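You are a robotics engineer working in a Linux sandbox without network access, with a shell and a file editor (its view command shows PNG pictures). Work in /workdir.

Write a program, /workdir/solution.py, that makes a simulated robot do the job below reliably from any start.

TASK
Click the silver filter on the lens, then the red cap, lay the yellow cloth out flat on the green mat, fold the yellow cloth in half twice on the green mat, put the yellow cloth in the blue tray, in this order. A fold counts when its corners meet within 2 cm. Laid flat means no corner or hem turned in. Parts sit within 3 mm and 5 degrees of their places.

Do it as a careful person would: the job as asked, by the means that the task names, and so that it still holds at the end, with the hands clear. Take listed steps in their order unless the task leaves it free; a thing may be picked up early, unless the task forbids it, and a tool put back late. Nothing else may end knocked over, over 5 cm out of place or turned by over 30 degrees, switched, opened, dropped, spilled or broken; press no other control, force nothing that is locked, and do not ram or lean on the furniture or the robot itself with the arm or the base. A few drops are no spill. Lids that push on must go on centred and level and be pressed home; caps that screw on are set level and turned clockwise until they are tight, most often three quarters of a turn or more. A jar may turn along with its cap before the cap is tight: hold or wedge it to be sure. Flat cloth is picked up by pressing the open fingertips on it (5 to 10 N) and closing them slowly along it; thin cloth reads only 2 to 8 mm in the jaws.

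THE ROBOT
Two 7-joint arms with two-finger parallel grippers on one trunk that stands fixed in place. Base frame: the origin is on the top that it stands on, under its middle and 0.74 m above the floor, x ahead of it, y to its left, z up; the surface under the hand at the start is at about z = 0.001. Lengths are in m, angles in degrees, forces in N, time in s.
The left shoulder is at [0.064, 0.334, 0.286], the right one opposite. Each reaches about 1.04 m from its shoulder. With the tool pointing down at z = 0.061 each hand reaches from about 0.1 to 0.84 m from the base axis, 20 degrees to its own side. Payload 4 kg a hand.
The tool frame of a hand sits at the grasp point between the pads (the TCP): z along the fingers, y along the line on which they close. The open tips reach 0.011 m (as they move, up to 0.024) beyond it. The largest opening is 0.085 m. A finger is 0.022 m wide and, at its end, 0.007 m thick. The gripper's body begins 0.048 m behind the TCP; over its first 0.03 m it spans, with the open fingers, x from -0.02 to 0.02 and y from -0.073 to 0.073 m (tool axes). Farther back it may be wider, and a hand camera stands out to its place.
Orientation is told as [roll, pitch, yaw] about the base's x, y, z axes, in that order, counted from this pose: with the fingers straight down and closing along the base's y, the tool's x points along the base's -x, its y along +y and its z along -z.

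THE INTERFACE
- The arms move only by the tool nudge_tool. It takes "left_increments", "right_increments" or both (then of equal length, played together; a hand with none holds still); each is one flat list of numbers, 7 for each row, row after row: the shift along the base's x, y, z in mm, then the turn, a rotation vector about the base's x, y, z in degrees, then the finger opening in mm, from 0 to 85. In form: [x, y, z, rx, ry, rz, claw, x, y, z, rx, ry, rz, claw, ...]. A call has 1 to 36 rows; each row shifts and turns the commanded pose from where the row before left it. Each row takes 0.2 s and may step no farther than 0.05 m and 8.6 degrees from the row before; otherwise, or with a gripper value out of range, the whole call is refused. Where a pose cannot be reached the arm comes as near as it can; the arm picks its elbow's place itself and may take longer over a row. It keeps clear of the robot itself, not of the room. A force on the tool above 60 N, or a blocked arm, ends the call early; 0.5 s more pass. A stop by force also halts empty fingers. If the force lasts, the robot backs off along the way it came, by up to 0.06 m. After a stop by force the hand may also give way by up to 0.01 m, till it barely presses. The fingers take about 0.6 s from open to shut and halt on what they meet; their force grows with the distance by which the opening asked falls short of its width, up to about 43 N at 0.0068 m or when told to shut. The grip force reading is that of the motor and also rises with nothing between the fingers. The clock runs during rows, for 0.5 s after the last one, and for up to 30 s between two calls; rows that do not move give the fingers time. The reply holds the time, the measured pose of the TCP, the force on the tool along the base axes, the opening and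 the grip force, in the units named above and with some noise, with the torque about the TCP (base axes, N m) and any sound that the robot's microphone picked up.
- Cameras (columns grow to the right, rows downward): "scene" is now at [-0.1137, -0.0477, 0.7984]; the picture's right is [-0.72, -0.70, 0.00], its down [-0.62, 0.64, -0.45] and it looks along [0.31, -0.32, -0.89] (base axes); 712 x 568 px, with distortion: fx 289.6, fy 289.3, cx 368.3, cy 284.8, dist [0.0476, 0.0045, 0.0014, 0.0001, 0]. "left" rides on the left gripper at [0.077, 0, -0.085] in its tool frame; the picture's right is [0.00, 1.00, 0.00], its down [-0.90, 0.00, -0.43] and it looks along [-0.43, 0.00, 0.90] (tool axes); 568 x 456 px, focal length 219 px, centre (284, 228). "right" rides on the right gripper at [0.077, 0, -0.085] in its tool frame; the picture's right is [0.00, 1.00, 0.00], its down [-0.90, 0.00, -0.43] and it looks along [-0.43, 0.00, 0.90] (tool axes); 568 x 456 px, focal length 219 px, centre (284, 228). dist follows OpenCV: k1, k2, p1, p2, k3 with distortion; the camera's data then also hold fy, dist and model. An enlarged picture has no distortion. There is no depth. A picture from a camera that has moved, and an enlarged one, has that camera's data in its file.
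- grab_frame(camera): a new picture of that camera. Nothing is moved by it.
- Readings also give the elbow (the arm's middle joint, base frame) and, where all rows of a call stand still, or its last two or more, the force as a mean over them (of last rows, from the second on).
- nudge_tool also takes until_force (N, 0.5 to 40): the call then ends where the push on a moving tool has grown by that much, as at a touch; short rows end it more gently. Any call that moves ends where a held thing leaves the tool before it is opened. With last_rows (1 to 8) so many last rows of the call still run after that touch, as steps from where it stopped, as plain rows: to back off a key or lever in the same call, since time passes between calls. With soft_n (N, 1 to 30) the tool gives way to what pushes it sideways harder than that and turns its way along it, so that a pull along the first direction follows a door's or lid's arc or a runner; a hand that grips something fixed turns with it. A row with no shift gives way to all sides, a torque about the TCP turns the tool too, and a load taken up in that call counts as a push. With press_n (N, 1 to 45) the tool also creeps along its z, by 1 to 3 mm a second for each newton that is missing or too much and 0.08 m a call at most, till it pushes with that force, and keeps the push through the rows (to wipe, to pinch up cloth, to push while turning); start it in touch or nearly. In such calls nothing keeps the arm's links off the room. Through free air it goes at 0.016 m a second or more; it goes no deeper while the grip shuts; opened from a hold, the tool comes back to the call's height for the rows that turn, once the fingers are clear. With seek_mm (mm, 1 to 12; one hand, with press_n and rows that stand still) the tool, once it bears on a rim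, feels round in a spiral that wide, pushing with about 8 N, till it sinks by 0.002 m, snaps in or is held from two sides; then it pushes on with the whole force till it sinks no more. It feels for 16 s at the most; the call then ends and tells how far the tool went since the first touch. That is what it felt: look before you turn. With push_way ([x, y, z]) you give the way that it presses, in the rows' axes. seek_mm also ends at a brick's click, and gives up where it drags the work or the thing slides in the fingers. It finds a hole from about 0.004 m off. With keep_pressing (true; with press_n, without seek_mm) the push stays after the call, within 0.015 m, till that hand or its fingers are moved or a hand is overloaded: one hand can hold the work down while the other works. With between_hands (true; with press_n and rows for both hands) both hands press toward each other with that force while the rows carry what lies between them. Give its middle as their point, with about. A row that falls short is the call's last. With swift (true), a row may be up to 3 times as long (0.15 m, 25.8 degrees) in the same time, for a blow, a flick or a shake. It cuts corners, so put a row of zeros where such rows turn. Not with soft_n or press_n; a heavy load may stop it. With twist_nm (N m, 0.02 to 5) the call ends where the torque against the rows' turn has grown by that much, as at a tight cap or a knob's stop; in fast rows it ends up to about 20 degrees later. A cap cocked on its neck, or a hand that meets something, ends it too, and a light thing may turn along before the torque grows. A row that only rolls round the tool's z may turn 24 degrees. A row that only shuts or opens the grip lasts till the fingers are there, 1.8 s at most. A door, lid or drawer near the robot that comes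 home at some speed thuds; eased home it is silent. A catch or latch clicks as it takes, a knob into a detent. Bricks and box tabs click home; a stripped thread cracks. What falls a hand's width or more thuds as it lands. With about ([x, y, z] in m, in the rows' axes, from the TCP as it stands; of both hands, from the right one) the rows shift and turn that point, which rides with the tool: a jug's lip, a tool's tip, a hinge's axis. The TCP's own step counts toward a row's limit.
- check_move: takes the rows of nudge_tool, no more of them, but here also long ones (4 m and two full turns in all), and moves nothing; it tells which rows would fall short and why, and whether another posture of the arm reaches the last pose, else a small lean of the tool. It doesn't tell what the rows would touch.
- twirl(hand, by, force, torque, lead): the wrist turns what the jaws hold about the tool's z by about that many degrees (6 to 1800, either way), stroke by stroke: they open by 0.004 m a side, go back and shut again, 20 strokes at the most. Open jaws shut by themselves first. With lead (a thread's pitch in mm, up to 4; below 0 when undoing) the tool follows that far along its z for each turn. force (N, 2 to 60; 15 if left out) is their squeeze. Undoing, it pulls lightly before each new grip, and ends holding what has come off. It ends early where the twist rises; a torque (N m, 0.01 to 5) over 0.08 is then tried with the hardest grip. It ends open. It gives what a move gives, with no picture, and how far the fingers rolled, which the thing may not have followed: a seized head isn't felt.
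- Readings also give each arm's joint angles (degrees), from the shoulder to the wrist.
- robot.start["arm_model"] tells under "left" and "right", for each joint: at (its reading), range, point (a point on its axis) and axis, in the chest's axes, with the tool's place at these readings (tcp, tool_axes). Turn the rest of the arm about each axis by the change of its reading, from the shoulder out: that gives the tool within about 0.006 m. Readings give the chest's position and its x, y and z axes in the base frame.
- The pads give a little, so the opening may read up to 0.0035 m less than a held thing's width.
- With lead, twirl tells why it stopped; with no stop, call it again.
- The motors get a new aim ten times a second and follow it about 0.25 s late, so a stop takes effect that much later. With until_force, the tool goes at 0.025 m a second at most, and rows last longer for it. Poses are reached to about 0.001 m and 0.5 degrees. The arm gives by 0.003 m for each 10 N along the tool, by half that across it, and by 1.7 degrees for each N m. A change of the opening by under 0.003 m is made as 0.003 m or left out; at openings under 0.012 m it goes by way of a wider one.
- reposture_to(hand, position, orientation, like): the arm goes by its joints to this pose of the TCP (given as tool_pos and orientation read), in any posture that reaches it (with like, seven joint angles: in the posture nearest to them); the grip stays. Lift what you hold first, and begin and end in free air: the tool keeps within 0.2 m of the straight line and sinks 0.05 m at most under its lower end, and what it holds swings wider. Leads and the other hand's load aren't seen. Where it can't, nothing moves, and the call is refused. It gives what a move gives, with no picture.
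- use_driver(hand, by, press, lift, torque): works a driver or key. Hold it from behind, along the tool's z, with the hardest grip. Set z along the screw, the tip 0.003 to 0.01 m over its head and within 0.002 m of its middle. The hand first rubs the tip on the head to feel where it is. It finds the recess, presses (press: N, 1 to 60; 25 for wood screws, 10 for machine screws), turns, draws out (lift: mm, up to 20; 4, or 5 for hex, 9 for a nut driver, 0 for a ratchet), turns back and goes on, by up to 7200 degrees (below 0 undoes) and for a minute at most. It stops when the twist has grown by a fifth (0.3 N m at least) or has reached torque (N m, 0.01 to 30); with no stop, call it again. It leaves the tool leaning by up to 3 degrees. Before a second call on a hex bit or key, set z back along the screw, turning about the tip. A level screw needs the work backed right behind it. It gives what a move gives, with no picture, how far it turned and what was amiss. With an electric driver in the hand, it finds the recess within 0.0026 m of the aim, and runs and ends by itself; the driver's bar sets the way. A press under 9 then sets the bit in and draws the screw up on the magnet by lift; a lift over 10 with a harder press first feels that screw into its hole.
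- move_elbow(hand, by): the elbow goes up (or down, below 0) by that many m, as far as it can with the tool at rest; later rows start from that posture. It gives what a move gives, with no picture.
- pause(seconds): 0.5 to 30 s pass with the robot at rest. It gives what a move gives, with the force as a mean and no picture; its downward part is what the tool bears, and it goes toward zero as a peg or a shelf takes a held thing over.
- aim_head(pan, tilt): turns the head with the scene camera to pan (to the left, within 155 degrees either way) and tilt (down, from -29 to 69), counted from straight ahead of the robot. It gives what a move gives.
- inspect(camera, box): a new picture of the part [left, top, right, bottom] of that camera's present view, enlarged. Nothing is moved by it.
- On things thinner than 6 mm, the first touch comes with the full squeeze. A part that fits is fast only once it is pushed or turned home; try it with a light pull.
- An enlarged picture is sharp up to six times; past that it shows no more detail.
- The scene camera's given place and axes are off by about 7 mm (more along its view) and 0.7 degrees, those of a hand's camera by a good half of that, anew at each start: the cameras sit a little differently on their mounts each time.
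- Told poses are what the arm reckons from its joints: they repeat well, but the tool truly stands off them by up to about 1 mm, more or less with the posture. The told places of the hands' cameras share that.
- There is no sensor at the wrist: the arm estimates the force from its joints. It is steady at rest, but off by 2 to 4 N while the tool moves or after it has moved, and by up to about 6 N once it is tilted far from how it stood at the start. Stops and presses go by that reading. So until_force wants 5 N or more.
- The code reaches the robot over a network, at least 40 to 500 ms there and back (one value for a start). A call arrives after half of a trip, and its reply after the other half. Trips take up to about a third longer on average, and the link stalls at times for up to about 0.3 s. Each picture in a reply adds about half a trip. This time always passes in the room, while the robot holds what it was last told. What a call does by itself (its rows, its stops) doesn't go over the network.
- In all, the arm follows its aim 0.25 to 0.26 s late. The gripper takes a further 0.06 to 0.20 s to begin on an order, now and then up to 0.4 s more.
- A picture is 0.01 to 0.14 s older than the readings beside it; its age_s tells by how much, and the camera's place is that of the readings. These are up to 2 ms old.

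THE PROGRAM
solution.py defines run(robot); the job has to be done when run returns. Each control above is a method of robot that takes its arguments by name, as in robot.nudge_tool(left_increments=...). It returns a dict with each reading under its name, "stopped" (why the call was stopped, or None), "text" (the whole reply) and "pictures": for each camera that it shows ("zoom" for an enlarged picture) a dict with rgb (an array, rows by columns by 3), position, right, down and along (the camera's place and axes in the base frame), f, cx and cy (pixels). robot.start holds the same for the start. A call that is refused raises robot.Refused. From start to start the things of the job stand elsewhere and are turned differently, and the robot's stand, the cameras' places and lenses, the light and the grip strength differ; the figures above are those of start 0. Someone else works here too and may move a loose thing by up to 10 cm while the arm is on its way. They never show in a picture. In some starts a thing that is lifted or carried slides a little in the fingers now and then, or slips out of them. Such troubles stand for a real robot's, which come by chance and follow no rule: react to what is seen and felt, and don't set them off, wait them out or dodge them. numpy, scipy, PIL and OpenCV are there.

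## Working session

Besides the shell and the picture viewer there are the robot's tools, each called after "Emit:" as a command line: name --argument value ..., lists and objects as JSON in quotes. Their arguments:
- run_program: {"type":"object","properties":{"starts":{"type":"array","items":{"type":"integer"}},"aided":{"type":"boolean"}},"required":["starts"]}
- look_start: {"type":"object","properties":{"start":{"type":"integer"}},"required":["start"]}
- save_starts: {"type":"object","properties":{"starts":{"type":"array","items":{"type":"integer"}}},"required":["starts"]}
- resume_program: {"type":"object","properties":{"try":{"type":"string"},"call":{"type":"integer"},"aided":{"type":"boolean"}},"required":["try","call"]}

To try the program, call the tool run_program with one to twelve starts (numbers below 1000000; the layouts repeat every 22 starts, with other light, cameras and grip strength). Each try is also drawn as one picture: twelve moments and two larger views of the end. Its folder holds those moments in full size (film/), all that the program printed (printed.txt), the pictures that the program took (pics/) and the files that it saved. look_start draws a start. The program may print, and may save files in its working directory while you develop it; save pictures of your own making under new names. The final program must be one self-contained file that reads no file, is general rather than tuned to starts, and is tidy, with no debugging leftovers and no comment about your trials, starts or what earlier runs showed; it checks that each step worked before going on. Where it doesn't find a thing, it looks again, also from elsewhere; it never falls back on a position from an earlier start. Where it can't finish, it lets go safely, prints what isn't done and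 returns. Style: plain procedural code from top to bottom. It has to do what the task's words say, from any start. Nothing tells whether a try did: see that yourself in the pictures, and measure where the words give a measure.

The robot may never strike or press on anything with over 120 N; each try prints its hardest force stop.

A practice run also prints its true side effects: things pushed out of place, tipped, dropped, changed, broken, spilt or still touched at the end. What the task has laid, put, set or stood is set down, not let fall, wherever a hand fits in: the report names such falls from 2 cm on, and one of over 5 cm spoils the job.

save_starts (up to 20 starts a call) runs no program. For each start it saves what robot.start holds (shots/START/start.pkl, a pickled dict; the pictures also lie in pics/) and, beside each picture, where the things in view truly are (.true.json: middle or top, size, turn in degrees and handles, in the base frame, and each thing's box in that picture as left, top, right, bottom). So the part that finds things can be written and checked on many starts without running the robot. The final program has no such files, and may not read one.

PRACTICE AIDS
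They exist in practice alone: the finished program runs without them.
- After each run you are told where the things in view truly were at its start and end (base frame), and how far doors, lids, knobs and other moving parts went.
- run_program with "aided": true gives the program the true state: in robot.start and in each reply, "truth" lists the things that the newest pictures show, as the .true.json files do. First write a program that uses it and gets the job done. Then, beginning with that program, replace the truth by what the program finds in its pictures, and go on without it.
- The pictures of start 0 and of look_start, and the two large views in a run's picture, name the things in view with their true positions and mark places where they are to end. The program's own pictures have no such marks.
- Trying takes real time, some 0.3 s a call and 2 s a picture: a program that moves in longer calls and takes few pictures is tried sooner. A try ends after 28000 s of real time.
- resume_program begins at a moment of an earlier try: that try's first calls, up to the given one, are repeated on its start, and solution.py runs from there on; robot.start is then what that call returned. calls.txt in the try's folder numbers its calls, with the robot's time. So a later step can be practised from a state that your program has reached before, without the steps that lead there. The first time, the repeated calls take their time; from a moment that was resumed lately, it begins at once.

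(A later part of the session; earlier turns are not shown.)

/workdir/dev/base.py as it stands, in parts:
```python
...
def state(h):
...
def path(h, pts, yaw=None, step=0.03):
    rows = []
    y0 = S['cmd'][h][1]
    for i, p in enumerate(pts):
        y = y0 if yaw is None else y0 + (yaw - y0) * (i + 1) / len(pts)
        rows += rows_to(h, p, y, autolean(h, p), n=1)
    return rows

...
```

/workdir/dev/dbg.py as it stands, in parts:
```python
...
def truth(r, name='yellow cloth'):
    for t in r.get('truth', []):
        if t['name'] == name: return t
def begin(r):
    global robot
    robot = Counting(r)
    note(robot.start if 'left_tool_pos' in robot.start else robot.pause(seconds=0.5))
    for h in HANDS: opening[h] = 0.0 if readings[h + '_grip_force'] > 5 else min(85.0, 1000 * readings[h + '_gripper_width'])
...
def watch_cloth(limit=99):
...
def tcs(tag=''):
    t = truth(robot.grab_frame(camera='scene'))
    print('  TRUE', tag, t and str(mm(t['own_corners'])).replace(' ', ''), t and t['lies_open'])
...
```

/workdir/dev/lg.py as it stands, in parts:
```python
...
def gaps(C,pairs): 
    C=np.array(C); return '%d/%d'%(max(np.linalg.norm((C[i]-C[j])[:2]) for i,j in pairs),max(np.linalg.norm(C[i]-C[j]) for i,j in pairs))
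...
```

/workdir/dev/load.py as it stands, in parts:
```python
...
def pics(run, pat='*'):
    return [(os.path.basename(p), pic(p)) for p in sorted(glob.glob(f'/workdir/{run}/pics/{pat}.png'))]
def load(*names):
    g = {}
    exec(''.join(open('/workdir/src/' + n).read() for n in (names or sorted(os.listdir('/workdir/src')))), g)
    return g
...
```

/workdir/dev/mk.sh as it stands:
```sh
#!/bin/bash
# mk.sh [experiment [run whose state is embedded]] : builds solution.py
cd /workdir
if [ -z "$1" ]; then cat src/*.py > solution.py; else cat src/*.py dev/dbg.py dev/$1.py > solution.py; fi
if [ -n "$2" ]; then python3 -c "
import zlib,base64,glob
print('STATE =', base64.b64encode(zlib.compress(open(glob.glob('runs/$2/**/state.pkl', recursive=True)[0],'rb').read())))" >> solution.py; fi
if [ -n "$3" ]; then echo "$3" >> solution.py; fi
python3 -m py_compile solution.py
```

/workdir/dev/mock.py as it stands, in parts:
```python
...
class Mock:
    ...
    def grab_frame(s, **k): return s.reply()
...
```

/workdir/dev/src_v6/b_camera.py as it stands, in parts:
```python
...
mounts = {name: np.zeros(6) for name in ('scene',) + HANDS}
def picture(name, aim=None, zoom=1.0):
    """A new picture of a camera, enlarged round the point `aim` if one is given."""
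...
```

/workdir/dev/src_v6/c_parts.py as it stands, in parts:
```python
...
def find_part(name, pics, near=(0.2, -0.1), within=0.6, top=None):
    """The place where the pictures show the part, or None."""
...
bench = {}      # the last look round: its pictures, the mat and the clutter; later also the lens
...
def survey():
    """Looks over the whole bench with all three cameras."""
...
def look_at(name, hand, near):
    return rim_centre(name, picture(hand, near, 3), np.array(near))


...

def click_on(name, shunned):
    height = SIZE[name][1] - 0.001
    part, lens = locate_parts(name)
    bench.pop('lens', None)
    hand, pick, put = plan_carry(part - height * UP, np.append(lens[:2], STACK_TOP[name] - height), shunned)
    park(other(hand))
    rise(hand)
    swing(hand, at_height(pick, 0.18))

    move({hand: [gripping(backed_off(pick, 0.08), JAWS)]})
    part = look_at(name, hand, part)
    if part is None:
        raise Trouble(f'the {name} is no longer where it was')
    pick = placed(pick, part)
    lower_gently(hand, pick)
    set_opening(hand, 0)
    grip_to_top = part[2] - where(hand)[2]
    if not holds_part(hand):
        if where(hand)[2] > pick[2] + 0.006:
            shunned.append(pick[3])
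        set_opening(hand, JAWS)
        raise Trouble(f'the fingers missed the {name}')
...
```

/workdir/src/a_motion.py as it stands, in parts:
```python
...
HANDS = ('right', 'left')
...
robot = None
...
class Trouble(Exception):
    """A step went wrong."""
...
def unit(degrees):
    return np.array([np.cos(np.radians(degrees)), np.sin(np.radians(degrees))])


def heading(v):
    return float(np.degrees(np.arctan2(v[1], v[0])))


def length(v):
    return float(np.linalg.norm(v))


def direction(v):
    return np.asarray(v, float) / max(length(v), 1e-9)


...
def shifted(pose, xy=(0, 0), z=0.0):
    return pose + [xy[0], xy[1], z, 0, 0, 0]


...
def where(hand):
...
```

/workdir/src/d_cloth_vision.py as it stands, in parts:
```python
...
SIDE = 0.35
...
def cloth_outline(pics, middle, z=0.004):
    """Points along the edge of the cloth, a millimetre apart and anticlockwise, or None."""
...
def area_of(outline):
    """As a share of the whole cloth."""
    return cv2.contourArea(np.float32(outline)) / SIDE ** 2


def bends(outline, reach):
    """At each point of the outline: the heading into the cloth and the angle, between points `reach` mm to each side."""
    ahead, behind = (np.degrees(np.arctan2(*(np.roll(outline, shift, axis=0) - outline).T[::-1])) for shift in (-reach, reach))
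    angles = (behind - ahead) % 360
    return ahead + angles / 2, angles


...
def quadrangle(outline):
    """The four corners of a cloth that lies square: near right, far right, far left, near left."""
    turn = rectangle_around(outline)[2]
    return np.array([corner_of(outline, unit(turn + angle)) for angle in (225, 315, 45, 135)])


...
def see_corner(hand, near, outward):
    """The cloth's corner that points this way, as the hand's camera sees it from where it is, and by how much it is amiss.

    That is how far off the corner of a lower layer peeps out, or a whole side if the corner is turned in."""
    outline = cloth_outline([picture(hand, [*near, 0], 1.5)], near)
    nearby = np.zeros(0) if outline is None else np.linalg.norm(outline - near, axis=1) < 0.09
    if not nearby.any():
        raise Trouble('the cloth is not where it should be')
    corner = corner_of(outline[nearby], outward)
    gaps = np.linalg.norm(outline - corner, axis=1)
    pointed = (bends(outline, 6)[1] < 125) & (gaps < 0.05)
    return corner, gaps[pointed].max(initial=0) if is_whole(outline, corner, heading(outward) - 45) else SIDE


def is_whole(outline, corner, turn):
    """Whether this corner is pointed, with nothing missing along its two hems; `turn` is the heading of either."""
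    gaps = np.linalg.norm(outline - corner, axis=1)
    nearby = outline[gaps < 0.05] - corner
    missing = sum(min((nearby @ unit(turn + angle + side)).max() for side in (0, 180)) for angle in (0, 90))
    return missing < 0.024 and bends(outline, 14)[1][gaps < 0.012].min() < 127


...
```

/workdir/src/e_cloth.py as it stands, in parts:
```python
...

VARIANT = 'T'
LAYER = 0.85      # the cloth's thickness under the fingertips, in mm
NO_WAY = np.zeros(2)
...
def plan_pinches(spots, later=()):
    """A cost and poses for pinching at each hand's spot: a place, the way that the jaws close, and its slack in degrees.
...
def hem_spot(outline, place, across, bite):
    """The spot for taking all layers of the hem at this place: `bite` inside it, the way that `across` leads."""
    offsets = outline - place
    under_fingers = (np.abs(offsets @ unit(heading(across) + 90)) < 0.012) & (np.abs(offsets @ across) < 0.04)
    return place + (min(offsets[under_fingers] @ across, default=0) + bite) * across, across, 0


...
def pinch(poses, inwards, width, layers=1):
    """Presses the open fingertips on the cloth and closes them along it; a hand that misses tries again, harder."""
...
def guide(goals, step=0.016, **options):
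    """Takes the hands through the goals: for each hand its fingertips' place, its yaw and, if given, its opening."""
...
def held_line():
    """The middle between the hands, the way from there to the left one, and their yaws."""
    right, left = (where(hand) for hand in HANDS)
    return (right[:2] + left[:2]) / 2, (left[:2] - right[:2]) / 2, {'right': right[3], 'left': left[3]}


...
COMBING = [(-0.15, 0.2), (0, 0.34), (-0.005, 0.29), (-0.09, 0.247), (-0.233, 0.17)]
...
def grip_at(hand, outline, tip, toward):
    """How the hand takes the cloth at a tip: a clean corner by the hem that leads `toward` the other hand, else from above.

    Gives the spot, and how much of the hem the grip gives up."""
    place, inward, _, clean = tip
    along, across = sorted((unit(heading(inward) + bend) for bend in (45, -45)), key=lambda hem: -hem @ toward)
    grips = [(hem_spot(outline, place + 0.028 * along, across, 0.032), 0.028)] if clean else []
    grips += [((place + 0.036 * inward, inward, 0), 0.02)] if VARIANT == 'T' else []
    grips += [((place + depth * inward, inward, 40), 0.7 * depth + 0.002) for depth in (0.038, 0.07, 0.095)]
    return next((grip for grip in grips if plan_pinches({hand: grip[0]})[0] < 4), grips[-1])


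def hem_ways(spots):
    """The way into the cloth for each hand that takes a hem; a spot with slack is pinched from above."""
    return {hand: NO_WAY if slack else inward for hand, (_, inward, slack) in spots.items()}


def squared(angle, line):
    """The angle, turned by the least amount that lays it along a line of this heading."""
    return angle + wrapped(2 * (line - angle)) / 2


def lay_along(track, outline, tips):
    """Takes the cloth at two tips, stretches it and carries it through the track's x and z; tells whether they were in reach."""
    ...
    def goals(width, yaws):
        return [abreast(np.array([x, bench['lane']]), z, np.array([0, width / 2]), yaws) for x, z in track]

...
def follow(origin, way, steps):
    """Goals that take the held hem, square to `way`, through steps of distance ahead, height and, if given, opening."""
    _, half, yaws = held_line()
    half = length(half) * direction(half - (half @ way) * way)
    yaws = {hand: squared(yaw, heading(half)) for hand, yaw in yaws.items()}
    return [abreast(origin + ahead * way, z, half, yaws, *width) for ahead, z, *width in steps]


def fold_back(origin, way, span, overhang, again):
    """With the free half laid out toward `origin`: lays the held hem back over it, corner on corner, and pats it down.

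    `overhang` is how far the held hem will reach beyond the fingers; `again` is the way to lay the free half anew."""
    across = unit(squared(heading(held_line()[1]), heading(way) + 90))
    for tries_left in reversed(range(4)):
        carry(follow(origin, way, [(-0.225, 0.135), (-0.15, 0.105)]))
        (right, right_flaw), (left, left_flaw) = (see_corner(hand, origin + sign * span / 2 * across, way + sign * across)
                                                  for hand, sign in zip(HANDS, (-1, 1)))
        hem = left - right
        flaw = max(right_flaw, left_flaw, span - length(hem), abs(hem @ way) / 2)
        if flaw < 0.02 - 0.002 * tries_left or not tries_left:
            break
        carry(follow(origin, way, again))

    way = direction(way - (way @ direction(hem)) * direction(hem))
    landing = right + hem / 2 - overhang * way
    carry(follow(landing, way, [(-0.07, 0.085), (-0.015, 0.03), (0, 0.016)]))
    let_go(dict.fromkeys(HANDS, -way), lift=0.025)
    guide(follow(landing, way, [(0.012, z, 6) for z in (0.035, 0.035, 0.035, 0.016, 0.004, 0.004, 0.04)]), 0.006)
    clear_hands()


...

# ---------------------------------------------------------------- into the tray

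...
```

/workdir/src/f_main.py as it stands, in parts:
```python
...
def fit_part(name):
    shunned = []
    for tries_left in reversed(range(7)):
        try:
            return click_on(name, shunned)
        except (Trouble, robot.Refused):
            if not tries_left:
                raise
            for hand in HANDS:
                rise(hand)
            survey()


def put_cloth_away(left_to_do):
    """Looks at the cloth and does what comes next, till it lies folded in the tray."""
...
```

```bash
cd /workdir; head -c 2500 runs/105_start5/log.txt; echo; for r in $(ls runs | grep -E '^(9[5-9]|10[0-9]|11[0-7])_'); do if [ -f runs/$r/log.txt ] && grep -q click_on runs/$r/log.txt; then echo "$r $(grep -E 'click_on|TROUBLE.*(cap|filter|lens|part)' runs/$r/log.txt | sed 's/\[(\[.*//; s/  */ /g' | tr '\n' ';' | cut -c1-260)"; fi; done
```

```text
   ! 84.6 ['heard: snap']
  88 click_on filter #32
  TROUBLE 111 the fingers missed the cap [([0.36,-0.45,0.3,180,0,0],0.0683,0.0),([0.05,-0.102,0.001,120,0,0],0.0683,0.1)]
  TROUBLE 192 the cap is no longer where it was [([0.36,-0.45,0.3,180,0,0],0.0851,0.0),([0.033,-0.073,0.079,105,-5,19],0.0683,0.1)]
  TROUBLE 271 the cap is no longer where it was [([0.36,-0.45,0.3,180,0,0],0.0851,0.1),([0.033,-0.073,0.081,105,-5,20],0.0683,0.0)]
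  TROUBLE 350 the cap is no longer where it was [([0.36,-0.45,0.3,180,0,0],0.0851,0.1),([0.033,-0.076,0.08,105,-5,19],0.0683,0.1)]
  TROUBLE 429 the cap is no longer where it was [([0.36,-0.45,0.3,180,0,0],0.0851,0.0),([0.033,-0.076,0.08,105,-5,20],0.0683,0.1)]
  TROUBLE 507 the cap is no longer where it was [([0.36,-0.45,0.301,180,0,0],0.0851,0.0),([0.033,-0.073,0.08,105,-5,20],0.0683,0.0)]
  TROUBLE 586 the cap is no longer where it was [([0.36,-0.45,0.3,180,0,0],0.0851,0.2),([0.033,-0.073,0.08,105,-5,19],0.0683,0.1)]
Stopped, as the cap is no longer where it was. Not done: click the cap on; lay the cloth flat; fold the cloth twice; put the cloth in the tray.
  TRUE end [[138,-507,15],[318,-596,3],[300,-281,3],[255,-186,10]] 0.42

101_start0  90 click_on filter #32; 125 click_on cap #48;
101_start1  99 click_on filter #32; 140 click_on cap #48;
101_start11  90 click_on filter #32; 120 click_on cap #47;
101_start13  TROUBLE 83 the filter has slipped or the lens has moved ; 170 click_on filter #60; 194 click_on cap #75;
101_start16  94 click_on filter #32; 133 click_on cap #48;
101_start2  97 click_on filter #32; 125 click_on cap #47;
101_start21  86 click_on filter #32; TROUBLE 100 the fingers missed the cap ; TROUBLE 183 the fingers missed the cap ; TROUBLE 256 the fingers missed the cap ; TROUBLE 334 the fingers missed the cap ; TROUBLE 412 the fingers missed the cap ;
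101_start4  95 click_on filter #32; 130 click_on cap #47;
101_start5  90 click_on filter #32; 125 click_on cap #48;
101_start6  93 click_on filter #32; 128 click_on cap #48;
101_start8  89 click_on filter #32; 124 click_on cap #48;
101_start9  95 click_on filter #32; 131 click_on cap #48;
102_start0  TROUBLE 82 the fingers missed the filter ; 182 click_on filter #58; 219 click_on cap #74;
102_start1  109 click_on filter #37; 147 click_on cap #53;
102_start10  97 click_on filter #32; TROUBLE 127 the cap has slipped or the lens has moved ; 221 click_on cap #77;
102_start11  89 click_on filter #32; 120 click_on cap #47;
102_start12  88 click_on filter #32; 128 click_on cap #53;
102_start13  88 click_on filter #32; TROUBLE 110 the fingers missed the cap ; 196 click_on cap #73;
102_start16  TROUBLE 84 the fingers missed the filter ; 173 click_on filter #58; 210 click_on cap #74;
102_start2  103 click_on filter #32; 131 click_on cap #47;
102_start21  88 click_on filter #32; 113 click_on cap #47;
102_start4  TROUBLE 84 the fingers missed the filter ; 190 click_on filter #58; 234 click_on cap #78;
102_start6  103 click_on filter #37; 140 click_on cap #53;
102_start8  TROUBLE 79 the fingers missed the filter ; 177 click_on filter #58; 210 click_on cap #74;
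105_start1  106 click_on filter #37; 141 click_on cap #53;
105_start13  TROUBLE 76 the fingers missed the filter ; 169 click_on filter #58; 192 click_on cap #73;
105_start14  95 click_on filter #32; 135 click_on cap #48;
105_start16  98 click_on filter #37; 134 click_on cap #53;
105_start19  TROUBLE 81 the fingers missed the filter ; 182 click_on filter #58; 221 click_on cap #74;
105_start21  87 click_on filter #32; 110 click_on cap #47;
105_start3  95 click_on filter #32; 123 click_on cap #47;
105_start4  TROUBLE 83 the filter has slipped or the lens has moved ; TROUBLE 180 the filter has slipped or the lens has moved ; 281 click_on filter #88; 313 click_on cap #103;
105_start5  88 click_on filter #32; TROUBLE 111 the fingers missed the cap ; TROUBLE 192 the cap is no longer where it was ; TROUBLE 271 the cap is no longer where it was ; TROUBLE 350 the cap is no longer where it was ; TROUBLE 429 the cap is no longer where it was ; TR
105_start7  94 click_on filter #32; 132 click_on cap #48;
105_start8  90 click_on filter #32; 128 click_on cap #48;
105_start9  95 click_on filter #32; 132 click_on cap #48;
```

```bash
cd /workdir; ls runs/105_start5/pics/*.png | sed 's/.*\///' | head -40 | tr '\n' ' '; sed -n 33,48p runs/105_start5/calls.txt | cut -c1-200; grep -v '^ *$' runs/105_start5/printed.txt | head -30 | cut -c1-300; ls runs/105_start5; cat dev/v.py; for s in 0 16 4 8; do grep TROUBLE runs/102_start$s/log.txt | head -1 | cut -c1-200; done; for s in 13 19; do grep TROUBLE runs/105_start$s/log.txt | head -1 | cut -c1-200; done
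```

```text
000_left.png 000_right.png 000_scene.png 004_right.png 006_right.png 009_right.png 011_right.png 014_scene.png 016_left.png 019_left.png 021_left.png 027_zoom.png 033_zoom.png 034_zoom.png 041_zoom.png 048_zoom.png 060_right.png 062_right.png 065_right.png 067_right.png 070_scene.png 073_left.png 076_left.png 078_left.png 084_zoom.png 089_right.png 091_right.png 094_right.png 096_right.png 098_scene.png 101_left.png 103_left.png 106_left.png 111_zoom.png 116_right.png 118_right.png 121_right.png 123_right.png 125_scene.png 128_left.png 33 91.4 s nudge_tool
34 96.9 s reposture_to
35 103.4 s reposture_to
36 104.6 s nudge_tool
37 104.8 s inspect
38 106.1 s nudge_tool
39 108.2 s nudge_tool
40 109.8 s nudge_tool
41 111.2 s nudge_tool
42 113.0 s nudge_tool
43 119.5 s reposture_to
44 120.7 s nudge_tool
45 130.0 s reposture_to
46 130.2 s grab_frame
47 134.0 s reposture_to
48 134.1 s grab_frame
calls.txt
film
film.png
log.txt
pics
printed.txt
solution.py
# v.py RUN cols scale n1 n2 ... | 'zoom' : sheet of the program's pictures
import sys,glob,cv2,numpy as np,os
run,cols,s=sys.argv[1],int(sys.argv[2]),float(sys.argv[3]); ims=[]
fs=sorted(glob.glob(f'/workdir/runs/{run}/pics/*.png'))
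sel=[]
for a in sys.argv[4:]:
    if a.isdigit(): sel+=[f for f in fs if int(os.path.basename(f).split('_')[0])==int(a)]
    else:
        k,*r=a.split(':'); L=[f for f in fs if k in os.path.basename(f)]; sel+=L[slice(*[int(x) if x else None for x in r])] if r else L
for f in sel:
    v=cv2.resize(cv2.imread(f),(int(568*s),int(456*s)),interpolation=cv2.INTER_AREA); cv2.putText(v,os.path.basename(f)[:-4],(3,14),0,0.45,(255,255,255)); ims.append(v)
while len(ims)%cols: ims.append(0*ims[0])
cv2.imwrite('/workdir/my/m.png',np.vstack([np.hstack(ims[i:i+cols]) for i in range(0,len(ims),cols)]))
  TROUBLE 82 the fingers missed the filter [([0.258,-0.093,0.001,360,0,0],0.068,0.1),([0.33,0.28,0.33,90,0,0],0.0853,0.1)]
  TROUBLE 84 the fingers missed the filter [([0.238,-0.059,0.002,105,0,0],0.0679,0.1),([0.33,0.28,0.33,90,0,0],0.085,0.1)]
  TROUBLE 84 the fingers missed the filter [([0.328,-0.087,0.002,375,-4,-1],0.0678,0.1),([0.33,0.28,0.33,90,0,0],0.0851,0.0)]
  TROUBLE 79 the fingers missed the filter [([0.175,-0.077,0.001,360,0,0],0.0679,0.0),([0.33,0.28,0.329,90,0,0],0.0851,0.0)]
  TROUBLE 76 the fingers missed the filter [([0.383,-0.083,0.001,360,0,0],0.068,0.1),([0.33,0.28,0.33,90,0,0],0.0853,0.1)]
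  TROUBLE 81 the fingers missed the filter [([0.188,-0.05,0.001,285,0,0],0.068,0.0),([0.33,0.279,0.33,90,0,0],0.0851,0.0)]
```

```bash
cd /workdir; python3 dev/v.py 105_start5 3 0.8 48 73 76 78 84 111; for s in 102_start0 102_start16 105_start13 105_start19; do sed -n 20,30p runs/$s/calls.txt | tr '\n' ';'; echo; done
```

```text
20 75.0 s nudge_tool;21 75.2 s inspect;22 76.8 s nudge_tool;23 78.7 s nudge_tool;24 80.2 s nudge_tool;25 81.8 s nudge_tool;26 83.4 s nudge_tool;27 84.8 s nudge_tool;28 99.5 s reposture_to;29 99.6 s grab_frame;30 103.5 s reposture_to;
20 77.2 s nudge_tool;21 77.5 s inspect;22 79.0 s nudge_tool;23 81.0 s nudge_tool;24 82.5 s nudge_tool;25 84.0 s nudge_tool;26 85.9 s nudge_tool;27 87.0 s nudge_tool;28 89.9 s reposture_to;29 90.1 s grab_frame;30 94.1 s reposture_to;
20 69.4 s nudge_tool;21 69.5 s inspect;22 70.8 s nudge_tool;23 72.7 s nudge_tool;24 74.1 s nudge_tool;25 75.5 s nudge_tool;26 77.0 s nudge_tool;27 78.0 s nudge_tool;28 93.2 s reposture_to;29 93.3 s grab_frame;30 97.0 s reposture_to;
20 73.4 s nudge_tool;21 73.7 s inspect;22 75.3 s nudge_tool;23 77.5 s nudge_tool;24 79.2 s nudge_tool;25 80.8 s nudge_tool;26 82.8 s nudge_tool;27 84.2 s nudge_tool;28 94.5 s reposture_to;29 94.8 s grab_frame;30 98.9 s reposture_to;
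```

View /workdir/my/m.png

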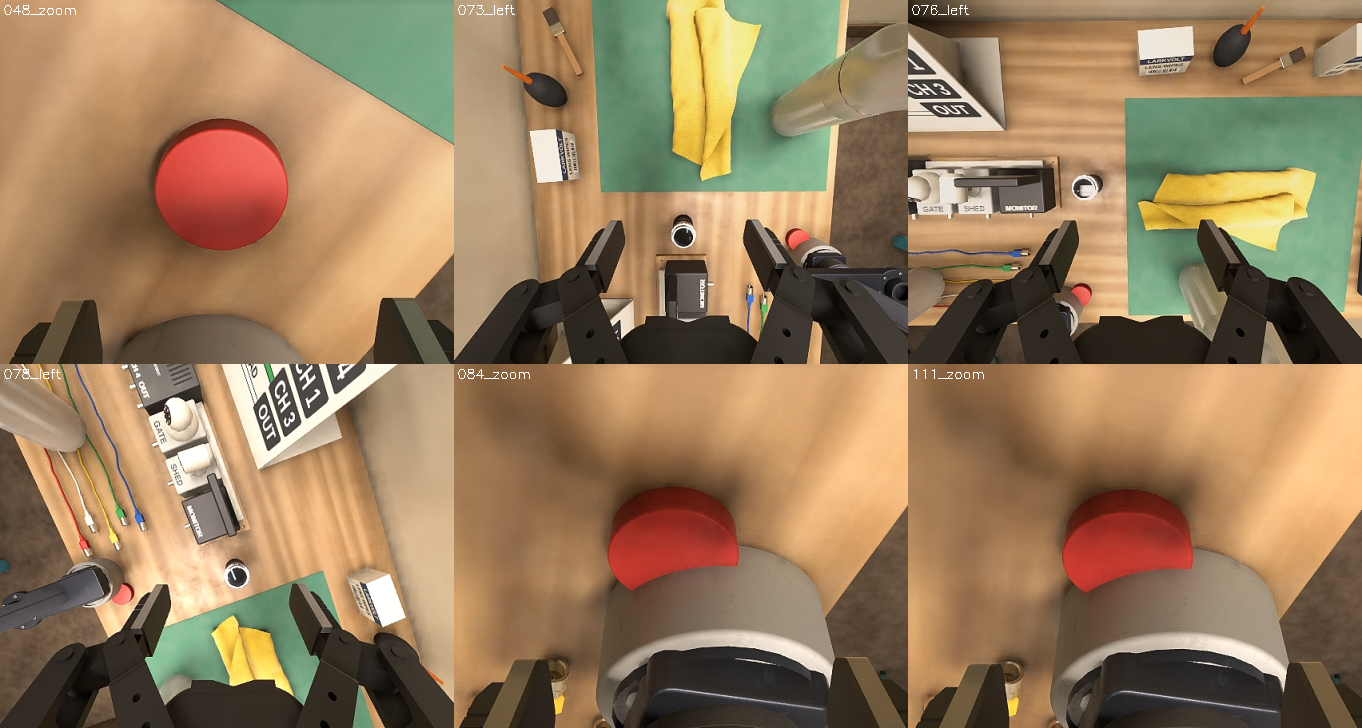

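```bash
cd /workdir; mkdir -p dev/src_v7; cp src/* dev/src_v7/; python3 - <<'E'
import re
p='src/e_cloth.py'; s=open(p).read()
s=s.replace("VARIANT = 'T'\n","SHEAR = 0.0\n")
s=s.replace("    grips += [((place + 0.036 * inward, inward, 0), 0.02)] if VARIANT == 'T' else []\n","")
a=s.index("def fold_back("); b=s.index("# ---------------------------------------------------------------- into the tray")
s=s[:a]+'''def see_free_hem(origin, way, span, again, tolerance):
    """The right and the left corner of the free half, which is laid out toward `origin`, and the left one's flaw.

    While they are amiss by more than the tolerance, that half is laid anew along `again`."""
    across = unit(squared(heading(held_line()[1]), heading(way) + 90))
    for tries in range(4):
        carry(follow(origin, way, [(-0.225, 0.135), (-0.15, 0.105)]))
        (right, right_flaw), (left, left_flaw) = (see_corner(hand, origin + sign * span / 2 * across, way + sign * across)
                                                  for hand, sign in zip(HANDS, (-1, 1)))
        flaw = max(length(right_flaw), length(left_flaw), span - length(left - right), abs((left - right) @ way) / 2)
        if flaw < tolerance + 0.002 * tries or tries == 3:
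            return right, left, left_flaw
        carry(follow(origin, way, again))


def lay_hem(middle, hem, way, overhang):
    """Lays the held hem down at this place, along `hem`, and pats it flat; it reaches beyond the fingers by the overhang."""
    way = direction(way - (way @ direction(hem)) * direction(hem))
    landing = middle - overhang * way
    carry(follow(landing, way, [(-0.07, 0.085), (-0.015, 0.03), (0, 0.017)]))
    let_go(dict.fromkeys(HANDS, -way), 1000 * overhang + 25, 0.03)
    guide(follow(landing, way, [(overhang - 0.012, z, 6) for z in (0.042, 0.042, 0.042, 0.016, 0.004, 0.004, 0.045)]), 0.006)
    clear_hands()


def fold_once(outline):
    """Lifts the cloth by its far hem, lays the free half down with its hem at the far side, and the held half back over it."""
    origin = np.array([min(bench['far'] - 0.005, 0.445), bench['lane']])
    right, left = quadrangle(outline)[1:3]
    tips = {hand: (corner, unit(heading(left - right) + bend), 90, True) for hand, corner, bend in zip(HANDS, (right, left), (45, 135))}
    if not lay_along([(origin[0] + ahead, z) for ahead, z in COMBING], outline, tips):
        raise Trouble("the cloth's corners are out of reach")
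    right, left, _ = see_free_hem(origin, unit(0), SIDE, [(-0.1, 0.3)] + COMBING[1:], 0.014)
    lay_hem((right + left) / 2 + [0, np.copysign(SHEAR, bench['tray'][1] - bench['lane'])], left - right, unit(0), 0.024)


def fold_again(outline):
    """Folds the strip by its end away from the tray. The other end is rolled over on the mat, so that its layers do not part."""
    side = np.sign(bench['lane'] - bench['tray'][1])
    near, far = quadrangle(outline)[[3, 2] if side > 0 else [0, 1]]
    origin, span, along = (near + far) / 2, length(far - near), direction(far - near)
    way = side * unit(heading(along) + 90)
    spots = {hand: hem_spot(outline, place, -way, 0.044) for hand, place in zip(HANDS, (near + 0.028 * along, far - 0.017 * along))}
    cost, poses = plan_pinches(spots)
    if cost > 40:
        raise Trouble("the cloth's corners are out of reach")
    # A deep bite takes both layers evenly. The hands' tilt keeps the wrists where they were planned.
    pinch({hand: shifted(pose, -0.03 * way) for hand, pose in poses.items()}, hem_ways(spots), 79, 2)
    rolling = [(0.06, 0.265), (-0.015, 0.267), (-0.095, 0.25), (-0.235, 0.16)]
    carry(follow(origin, way, [(-0.1, 0.03), (-0.15, 0.19)] + rolling))
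    right, left, lower = see_free_hem(origin, way, span, [(-0.13, 0.315), (-0.1, 0.27)] + rolling, 0.03)
    # The hem goes midway between the corners of the two free layers. A lower one that does not show falls a little short.
    left = left + (lower if 0.005 < length(lower) < 0.05 else -0.01 * way) / 2
    lay_hem(left - (length(held_line()[1]) + 0.01) * direction(left - right), left - right, way, 0.044)


'''+s[b:]
open(p,'w').write(s)
p='src/d_cloth_vision.py'; s=open(p).read()
s=s.replace('''and by how much it is amiss.

    That is how far off the corner of a lower layer peeps out, or a whole side if the corner is turned in."""''','''and its flaw.

    That is the way to a second tip close by, as of a lower layer that peeps out; it is very long if the corner is turned in."""''')
s=s.replace('''    gaps = np.linalg.norm(outline - corner, axis=1)
    pointed = (bends(outline, 6)[1] < 125) & (gaps < 0.05)
    return corner, gaps[pointed].max(initial=0) if is_whole(outline, corner, heading(outward) - 45) else SIDE
''','''    tips = outline[(bends(outline, 6)[1] < 125) & (np.linalg.norm(outline - corner, axis=1) < 0.05)] - corner
    return corner, max(tips, key=length, default=np.zeros(2)) if is_whole(outline, corner, heading(outward) - 45) else outward
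''')
open(p,'w').write(s)
p='src/c_parts.py'; s=open(p).read()
s=s.replace("def click_on(name, shunned):\n","def click_on(name, shunned, half_hidden):\n")
s=s.replace('''    part = look_at(name, hand, part)
    if part is None:
        raise Trouble(f'the {name} is no longer where it was')
''','''    seen = look_at(name, hand, part)
    if seen is None and not half_hidden:
        raise Trouble(f'the {name} is no longer where it was')
    part = part if seen is None else seen
''')
open(p,'w').write(s)
p='src/f_main.py'; s=open(p).read()
s=s.replace("return click_on(name, shunned)","return click_on(name, shunned, half_hidden=tries_left < 5)")
open(p,'w').write(s)
E
cat > dev/q47.py <<'E'
import builtins, sys
def print(*a, **k):
    with open('log.txt', 'a') as f: builtins.print(*a, **k, file=f)
G = {}
def corners():
    t = truth(robot.grab_frame(camera='scene')); return t and np.array(t['own_corners'])
def rel(c, o): return '%d,%d' % (1000 * (c[:2] - o[:2]) @ G['way'], 1000 * (c[:2] - o[:2]) @ G['out']) + (',%d' % (1000 * c[2]))
def stage(tag):
    C = corners()
    if C is None or 'idx' not in G: return print('  S', tag, None)
    Tf, Bf, Bh, Th = C[G['idx']]; h = where('left')
    if tag == 'strip': print('  S strip f', rel(Tf, Bf), 'h', rel(Th, Bh))
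    elif tag == 'grip': print('  S grip T', rel(Th, h), 'B', rel(Bh, h), 'f', rel(Tf, Bf))
    elif tag in ('J1', 'J2'): print('  S', tag, rel(Tf, Bf), 'y%d' % (1000 * (Bf[:2] - G['origin']) @ G['way']))
    else: print('  S', tag, 'Tf', rel(Tf, G['aim']), 'Bf', rel(Bf, G['aim']), 'Bh', rel(Bh, G['aim']), 'Th', rel(Th, G['aim']))
_carry = carry
def carry(goals, *a, **k):
    f = sys._getframe(1); L = f.f_locals
    if f.f_code.co_name == 'fold_again':
        stage('grip'); picture('left', where('left')[:3] - [*(0.03 * L['way']), 0], 2.5)
        _carry(goals[:3]); stage('J1'); _carry(goals[3:]); stage('J2')
    else: _carry(goals, *a, **k)
_hover = hover
def hover(poses):
    f = sys._getframe(3); L = f.f_locals
    if f.f_code.co_name == 'fold_again':
        C = corners(); G.update(way=L['way'], out=L['along'], origin=L['origin'])
        if C is not None and 'T' in G:
            key = lambda i: C[i, :2] @ L['way']; T = sorted(G['T'], key=key); B = sorted(set(range(4)) - set(T), key=key)
            G['idx'] = [T[0], B[0], B[1], T[1]]; stage('strip')
    _hover(poses)
_lay_hem = lay_hem
def lay_hem(middle, hem, way, overhang):
    f = sys._getframe(1); L = f.f_locals
    if f.f_code.co_name == 'fold_once':
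        C = corners()
        if C is not None: G['T'] = list(np.argsort(C[:, 2])[2:])
        G.pop('aim', None)
    else: G.update(aim=L['left'], out=direction(hem), way=direction(way - (way @ direction(hem)) * direction(hem)))
    _lay_hem(middle, hem, way, overhang)
_let_go = let_go
def let_go(inw, *a, **k):
    two = sys._getframe(2).f_code.co_name == 'lay_hem' and 'aim' in G
    if two: stage('landed')
    _let_go(inw, *a, **k)
    if two: stage('released'); picture('left', [*G['aim'], 0], 2)
_clear = clear_hands
def clear_hands():
    if sys._getframe(1).f_code.co_name == 'lay_hem' and 'aim' in G: stage('patted'); picture('left', [*G['aim'], 0], 2)
    _clear()
_see_corner = see_corner
def see_corner(hand, near, outward):
    c, f = _see_corner(hand, near, outward)
    print('  FLAW', '%s%d' % (hand[0], min(1000 * length(f), 99)))
    return c, f
def run(r):
    begin(r); watch_cloth(LIMIT)
    _l = lies_in_tray
    def l():
        print('  1 lies_in_tray', _l()); return True
    globals()['lies_in_tray'] = l
    _f = lies_folded
    def lf(o, n):
        ok = _f(o, n)
        if n == 2 and not ok and area_of(o) < 0.35: print('  rejected'); return True
        return ok
    globals()['lies_folded'] = lf
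    try:
        survey(); bench['lens'] = find_part('lens', bench['pics'])
        TAB = [(356, -72), (224, -127), (150, -25), (247, -45), (316, -112), (221, -414)]
        globals()['SHEAR'] = 0.009 if min(length(1000 * bench['lens'] - k) for k in TAB) < 7 else 0.0; print(SHEAR)
        put_cloth_away([])
    except KeyError: print('LIMIT')
    tcs('end')
E
cat > dev/t26.py <<'E'
import sys; sys.path.insert(0,'/workdir/dev')
from load import *
import pickle,re,os
g=load(); globals().update(g)
for st in (11,4,12,1,20,17,21):
    run='runs/118_start%d'%st
    b,m=pickle.load(open(run+'/state.pkl','rb')); mounts.update(m); bench.update(b)
    P=[dict(p,name=n[4:-4]) for n,p in pics(run) if n[4:-4] in ('right','left') and not n.startswith('000')]
    pairs=[(a,c) for a,c in zip(P,P[1:]) if abs(a['position'][1]-b['lane']-0.125)<0.03 and abs(c['position'][1]-b['lane']+0.095)<0.03 and abs(a['position'][0]-0.3)<0.02]
    outline=cloth_outline(pairs[-2],(0.3,b['lane']))
    side = np.sign(bench['lane'] - bench['tray'][1])
    near, far = quadrangle(outline)[[3, 2] if side > 0 else [0, 1]]
    along = direction(far - near); way = side * unit(heading(along) + 90)
    print(st,near.round(3),far.round(3),b['lens'].round(3),end='')
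    for bite,a,c in ((0.044,0.028,0.017),):
        spots = {'right':hem_spot(outline,near+a*along,-way,bite),'left':hem_spot(outline,far-c*along,-way,bite)}
        cost,poses=plan_pinches(spots); print('  ',round(cost,1),[np.round(p*[1000,1000,1000,1,1,1]).astype(int).tolist() for p in poses.values()])
E
python3 dev/t26.py; cat dev/m1.py | head -40
```

```text
11 [ 0.277 -0.209] [ 0.449 -0.224] [ 0.291 -0.137]   9.5 [[301, -253, 2, 355, 0, 0], [429, -262, 2, 175, 0, 0]]
4 [ 0.283 -0.192] [ 0.453 -0.212] [ 0.032 -0.119]   10.9 [[306, -237, 2, 353, 0, 0], [431, -250, 2, 173, -3, 0]]
12 [ 0.286 -0.146] [ 0.456 -0.165] [ 0.211 -0.023]   0.5 [[309, -193, 2, 354, 6, -1], [435, -203, 2, 174, -6, 1]]
1 [ 0.279 -0.199] [ 0.448 -0.22 ] [ 0.279 -0.127]   15.9 [[302, -245, 2, 353, 0, 0], [426, -257, 2, 173, 3, 0]]
20 [ 0.277 -0.184] [ 0.448 -0.197] [ 0.354 -0.101]   3.2 [[301, -228, 2, 355, 0, 0], [428, -235, 2, 175, -3, 0]]
17 [ 0.287 -0.184] [ 0.458 -0.205] [ 0.315 -0.113]   6.2 [[309, -231, 2, 353, 0, 0], [436, -244, 2, 173, 0, 0]]
21 [ 0.249 -0.177] [ 0.424 -0.147] [ 0.223 -0.413]   0.4 [[269, -132, 2, 370, 6, 1], [401, -114, 2, 190, -6, -1]]
import sys; sys.path.insert(0,'/workdir/dev')
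from mock import *
S=setup(sys.argv[1]); S.scene_zoom=lambda *a:0; S.see_corner=lambda h,n,*a:(n,0); l=S.bench['lane']; f=S.bench['far']; print(l,f,S.bench['mat'],S.bench['lens'])
S.see_tray=lambda:(S.bench['tray'],0)
S.fold_once(box(f-0.352,f,l-0.176,l+0.176)); print()
f=min(f-0.005,0.445)+0.006
S.fold_again(box(f-0.17,f+0.006,l-0.176,l+0.176)); print()
S.into_tray(box(f-0.17,f+0.006,l-0.04,l+0.136) if l<-0.2 else box(f-0.17,f+0.006,l-0.136,l+0.04))
```

```bash
cd /workdir; dev/mk.sh; sed -i 's/S.see_corner=lambda h,n,\*a:(n,0)/S.see_corner=lambda h,n,*a:(n,np.zeros(2))/' dev/m1.py; for s in 11 21; do python3 dev/m1.py 118_start$s 2>&1 | cut -c1-200 | tail -25; done; dev/mk.sh q47 "" "LIMIT=6"
```

```text
   mock [[309, -290, 72, 360, 0, 0, 48], [436, -290, 72, 180, 3, 0, 48]] strain 67.6
   mock [[309, -250, -5, 360, 0, -1, 79], [440, -250, -5, 180, 3, -1, 79]] strain 3.7
   mock [[309, -290, 6, 360, 0, -5, 0], [440, -290, 6, 180, 3, -5, 0]] strain 3.0
   mock [[304, -362, 177, 354, 8, -8, 0], [434, -362, 177, 180, 2, -20, 0]] strain 0.1
   mock [[304, -195, 251, 360, 6, 1, 0], [434, -195, 251, 180, -4, -4, 0]] strain 0.0
   mock [[304, -297, 253, 358, 7, 0, 0], [434, -297, 253, 180, 2, -16, 0]] strain 0.1
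   mock [[304, -451, 160, 347, 8, -19, 0], [434, -451, 160, 179, 7, -32, 0]] strain 0.1
   mock [[304, -366, 105, 360, 6, -13, 0], [434, -366, 105, 180, -1, -20, 0]] strain 0.1
   mock [[315, -261, 17, 358, 5, -6, 0], [446, -264, 17, 178, 2, -5, 0]] strain 0.7
   mock [[315, -245, 16, 358, 5, -6, 31], [446, -249, 16, 178, 2, -5, 31]] strain 1.0
   mock [[316, -226, 10, 358, 5, -6, 69], [447, -230, 10, 178, 2, -5, 69]] strain 3.4
   mock [[316, -226, 40, 355, 5, 5, 69], [447, -230, 40, 178, -2, -4, 69]] strain 0.2
   mock [[316, -229, 10, 356, 2, 9, 6], [447, -232, 10, 177, 5, -9, 6]] strain 0.7
   mock [[316, -229, 45, 357, 4, 7, 6], [447, -232, 45, 178, -2, -7, 6]] strain 0.1
   mock [[316, -229, 180, 357, 0, 0, 6], [447, -82, 180, 178, 0, 0, 6]] strain 0.0

   mock [[298, -415, 72, 225, 0, 0, 48], [330, 280, 330, 90, 0, 0, 6]] strain 0.0
   mock [[298, -415, -8, 225, 0, 0, 85], [330, 280, 330, 90, 0, 0, 6]] strain 0.0
   mock [[298, -415, 5, 225, 0, 0, 0], [330, 280, 330, 90, 0, 0, 6]] strain 0.0
   mock [[293, -610, 55, 254, 0, 0, 0], [330, 280, 330, 90, 0, 0, 6]] strain 0.0
   mock [[204, -786, 55, 243, 0, 0, 0], [330, 280, 330, 90, 0, 0, 6]] strain 0.0
   mock [[92, -898, 12, 232, 0, 0, 0], [330, 280, 330, 90, 0, 0, 6]] strain 0.0
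   mock [[92, -898, 47, 232, 0, 0, 6], [330, 280, 330, 90, 0, 0, 6]] strain 0.0
   mock [[92, -898, 64, 232, 0, 0, 6], [330, 280, 330, 90, 0, 0, 6]] strain 0.0

   mock [[276, -107, 72, 360, 6, 0, 48], [421, -107, 72, 180, -6, 0, 48]] strain 0.0
   mock [[283, -147, -5, 360, 6, 1, 79], [414, -147, -5, 180, -6, 1, 79]] strain 0.0
   mock [[283, -107, 6, 360, 6, 5, 0], [414, -107, 6, 180, -6, 5, 0]] strain 0.0
   mock [[277, -35, 177, 360, 5, 0, 0], [409, -35, 177, 180, -5, 0, 0]] strain 0.0
   mock [[277, -202, 251, 360, 5, 0, 0], [408, -202, 251, 180, -4, -2, 0]] strain 0.0
   mock [[277, -99, 253, 360, 5, 0, 0], [409, -99, 253, 180, -5, 0, 0]] strain 0.0
   mock [[277, 54, 160, 360, 5, 0, 0], [408, 54, 160, 180, -5, 0, 0]] strain 0.0
   mock [[278, -31, 105, 360, 5, 0, 0], [408, -31, 105, 180, -5, 0, 0]] strain 0.0
   mock [[289, -136, 17, 362, 5, 0, 0], [420, -132, 17, 182, -5, 0, 0]] strain 0.0
   mock [[289, -152, 16, 362, 5, 0, 31], [420, -148, 16, 182, -5, 0, 31]] strain 0.0
   mock [[290, -171, 10, 362, 5, 0, 69], [421, -167, 10, 182, -5, 0, 69]] strain 0.0
   mock [[290, -171, 40, 362, 5, 0, 69], [421, -167, 40, 182, -5, 0, 69]] strain 0.0
   mock [[290, -168, 10, 362, 5, 0, 6], [421, -164, 10, 182, -5, 0, 6]] strain 0.0
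   mock [[290, -168, 45, 362, 5, 0, 6], [421, -164, 45, 182, -5, 0, 6]] strain 0.0
   mock [[290, -168, 180, 362, 0, 0, 6], [421, -14, 180, 182, 0, 0, 6]] strain 0.0

   mock [[272, 18, 72, 315, 0, 0, 48], [330, 280, 330, 90, 0, 0, 6]] strain 0.0
   mock [[272, 18, -8, 315, 0, 0, 85], [330, 280, 330, 90, 0, 0, 6]] strain 0.0
   mock [[272, 18, 5, 315, 0, 0, 0], [330, 280, 330, 90, 0, 0, 6]] strain 0.0
   mock [[208, 159, 51, 303, 0, 0, 0], [620, 280, 450, 90, 30, 0, 6]] strain 0.0
   mock [[242, 316, 55, 272, 0, 0, 0], [620, 280, 450, 90, 30, 0, 6]] strain 0.0
   mock [[360, 410, 12, 241, 5, 15, 0], [620, 280, 450, 90, 30, 0, 6]] strain 0.0
   mock [[360, 410, 46, 241, 6, 15, 6], [620, 280, 450, 90, 30, 0, 6]] strain 0.0
   mock [[360, 410, 64, 241, 6, 16, 6], [620, 280, 450, 90, 30, 0, 6]] strain 0.0
```

```bash
cd /workdir; python3 - <<'E'
p='src/e_cloth.py'; s=open(p).read()
s=s.replace("    hover(poses)\n    hands = list(poses)","    hover({hand: shifted(pose, -inwards[hand] * width / 2000) for hand, pose in poses.items()})\n    hands = list(poses)")
open(p,'w').write(s)
E
dev/mk.sh; python3 dev/m1.py 118_start11 2>&1 | cut -c1-200 | awk '$NF>3'; dev/mk.sh q47 "" "LIMIT=6"
```

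```text
   mock [[309, -250, 72, 360, 0, 0, 48], [436, -250, 72, 180, 3, 0, 48]] strain 3.6
   mock [[309, -250, -5, 360, 0, -1, 79], [440, -250, -5, 180, 3, -1, 79]] strain 3.7
   mock [[316, -226, 10, 358, 5, -6, 69], [447, -230, 10, 178, 2, -5, 69]] strain 3.4
```

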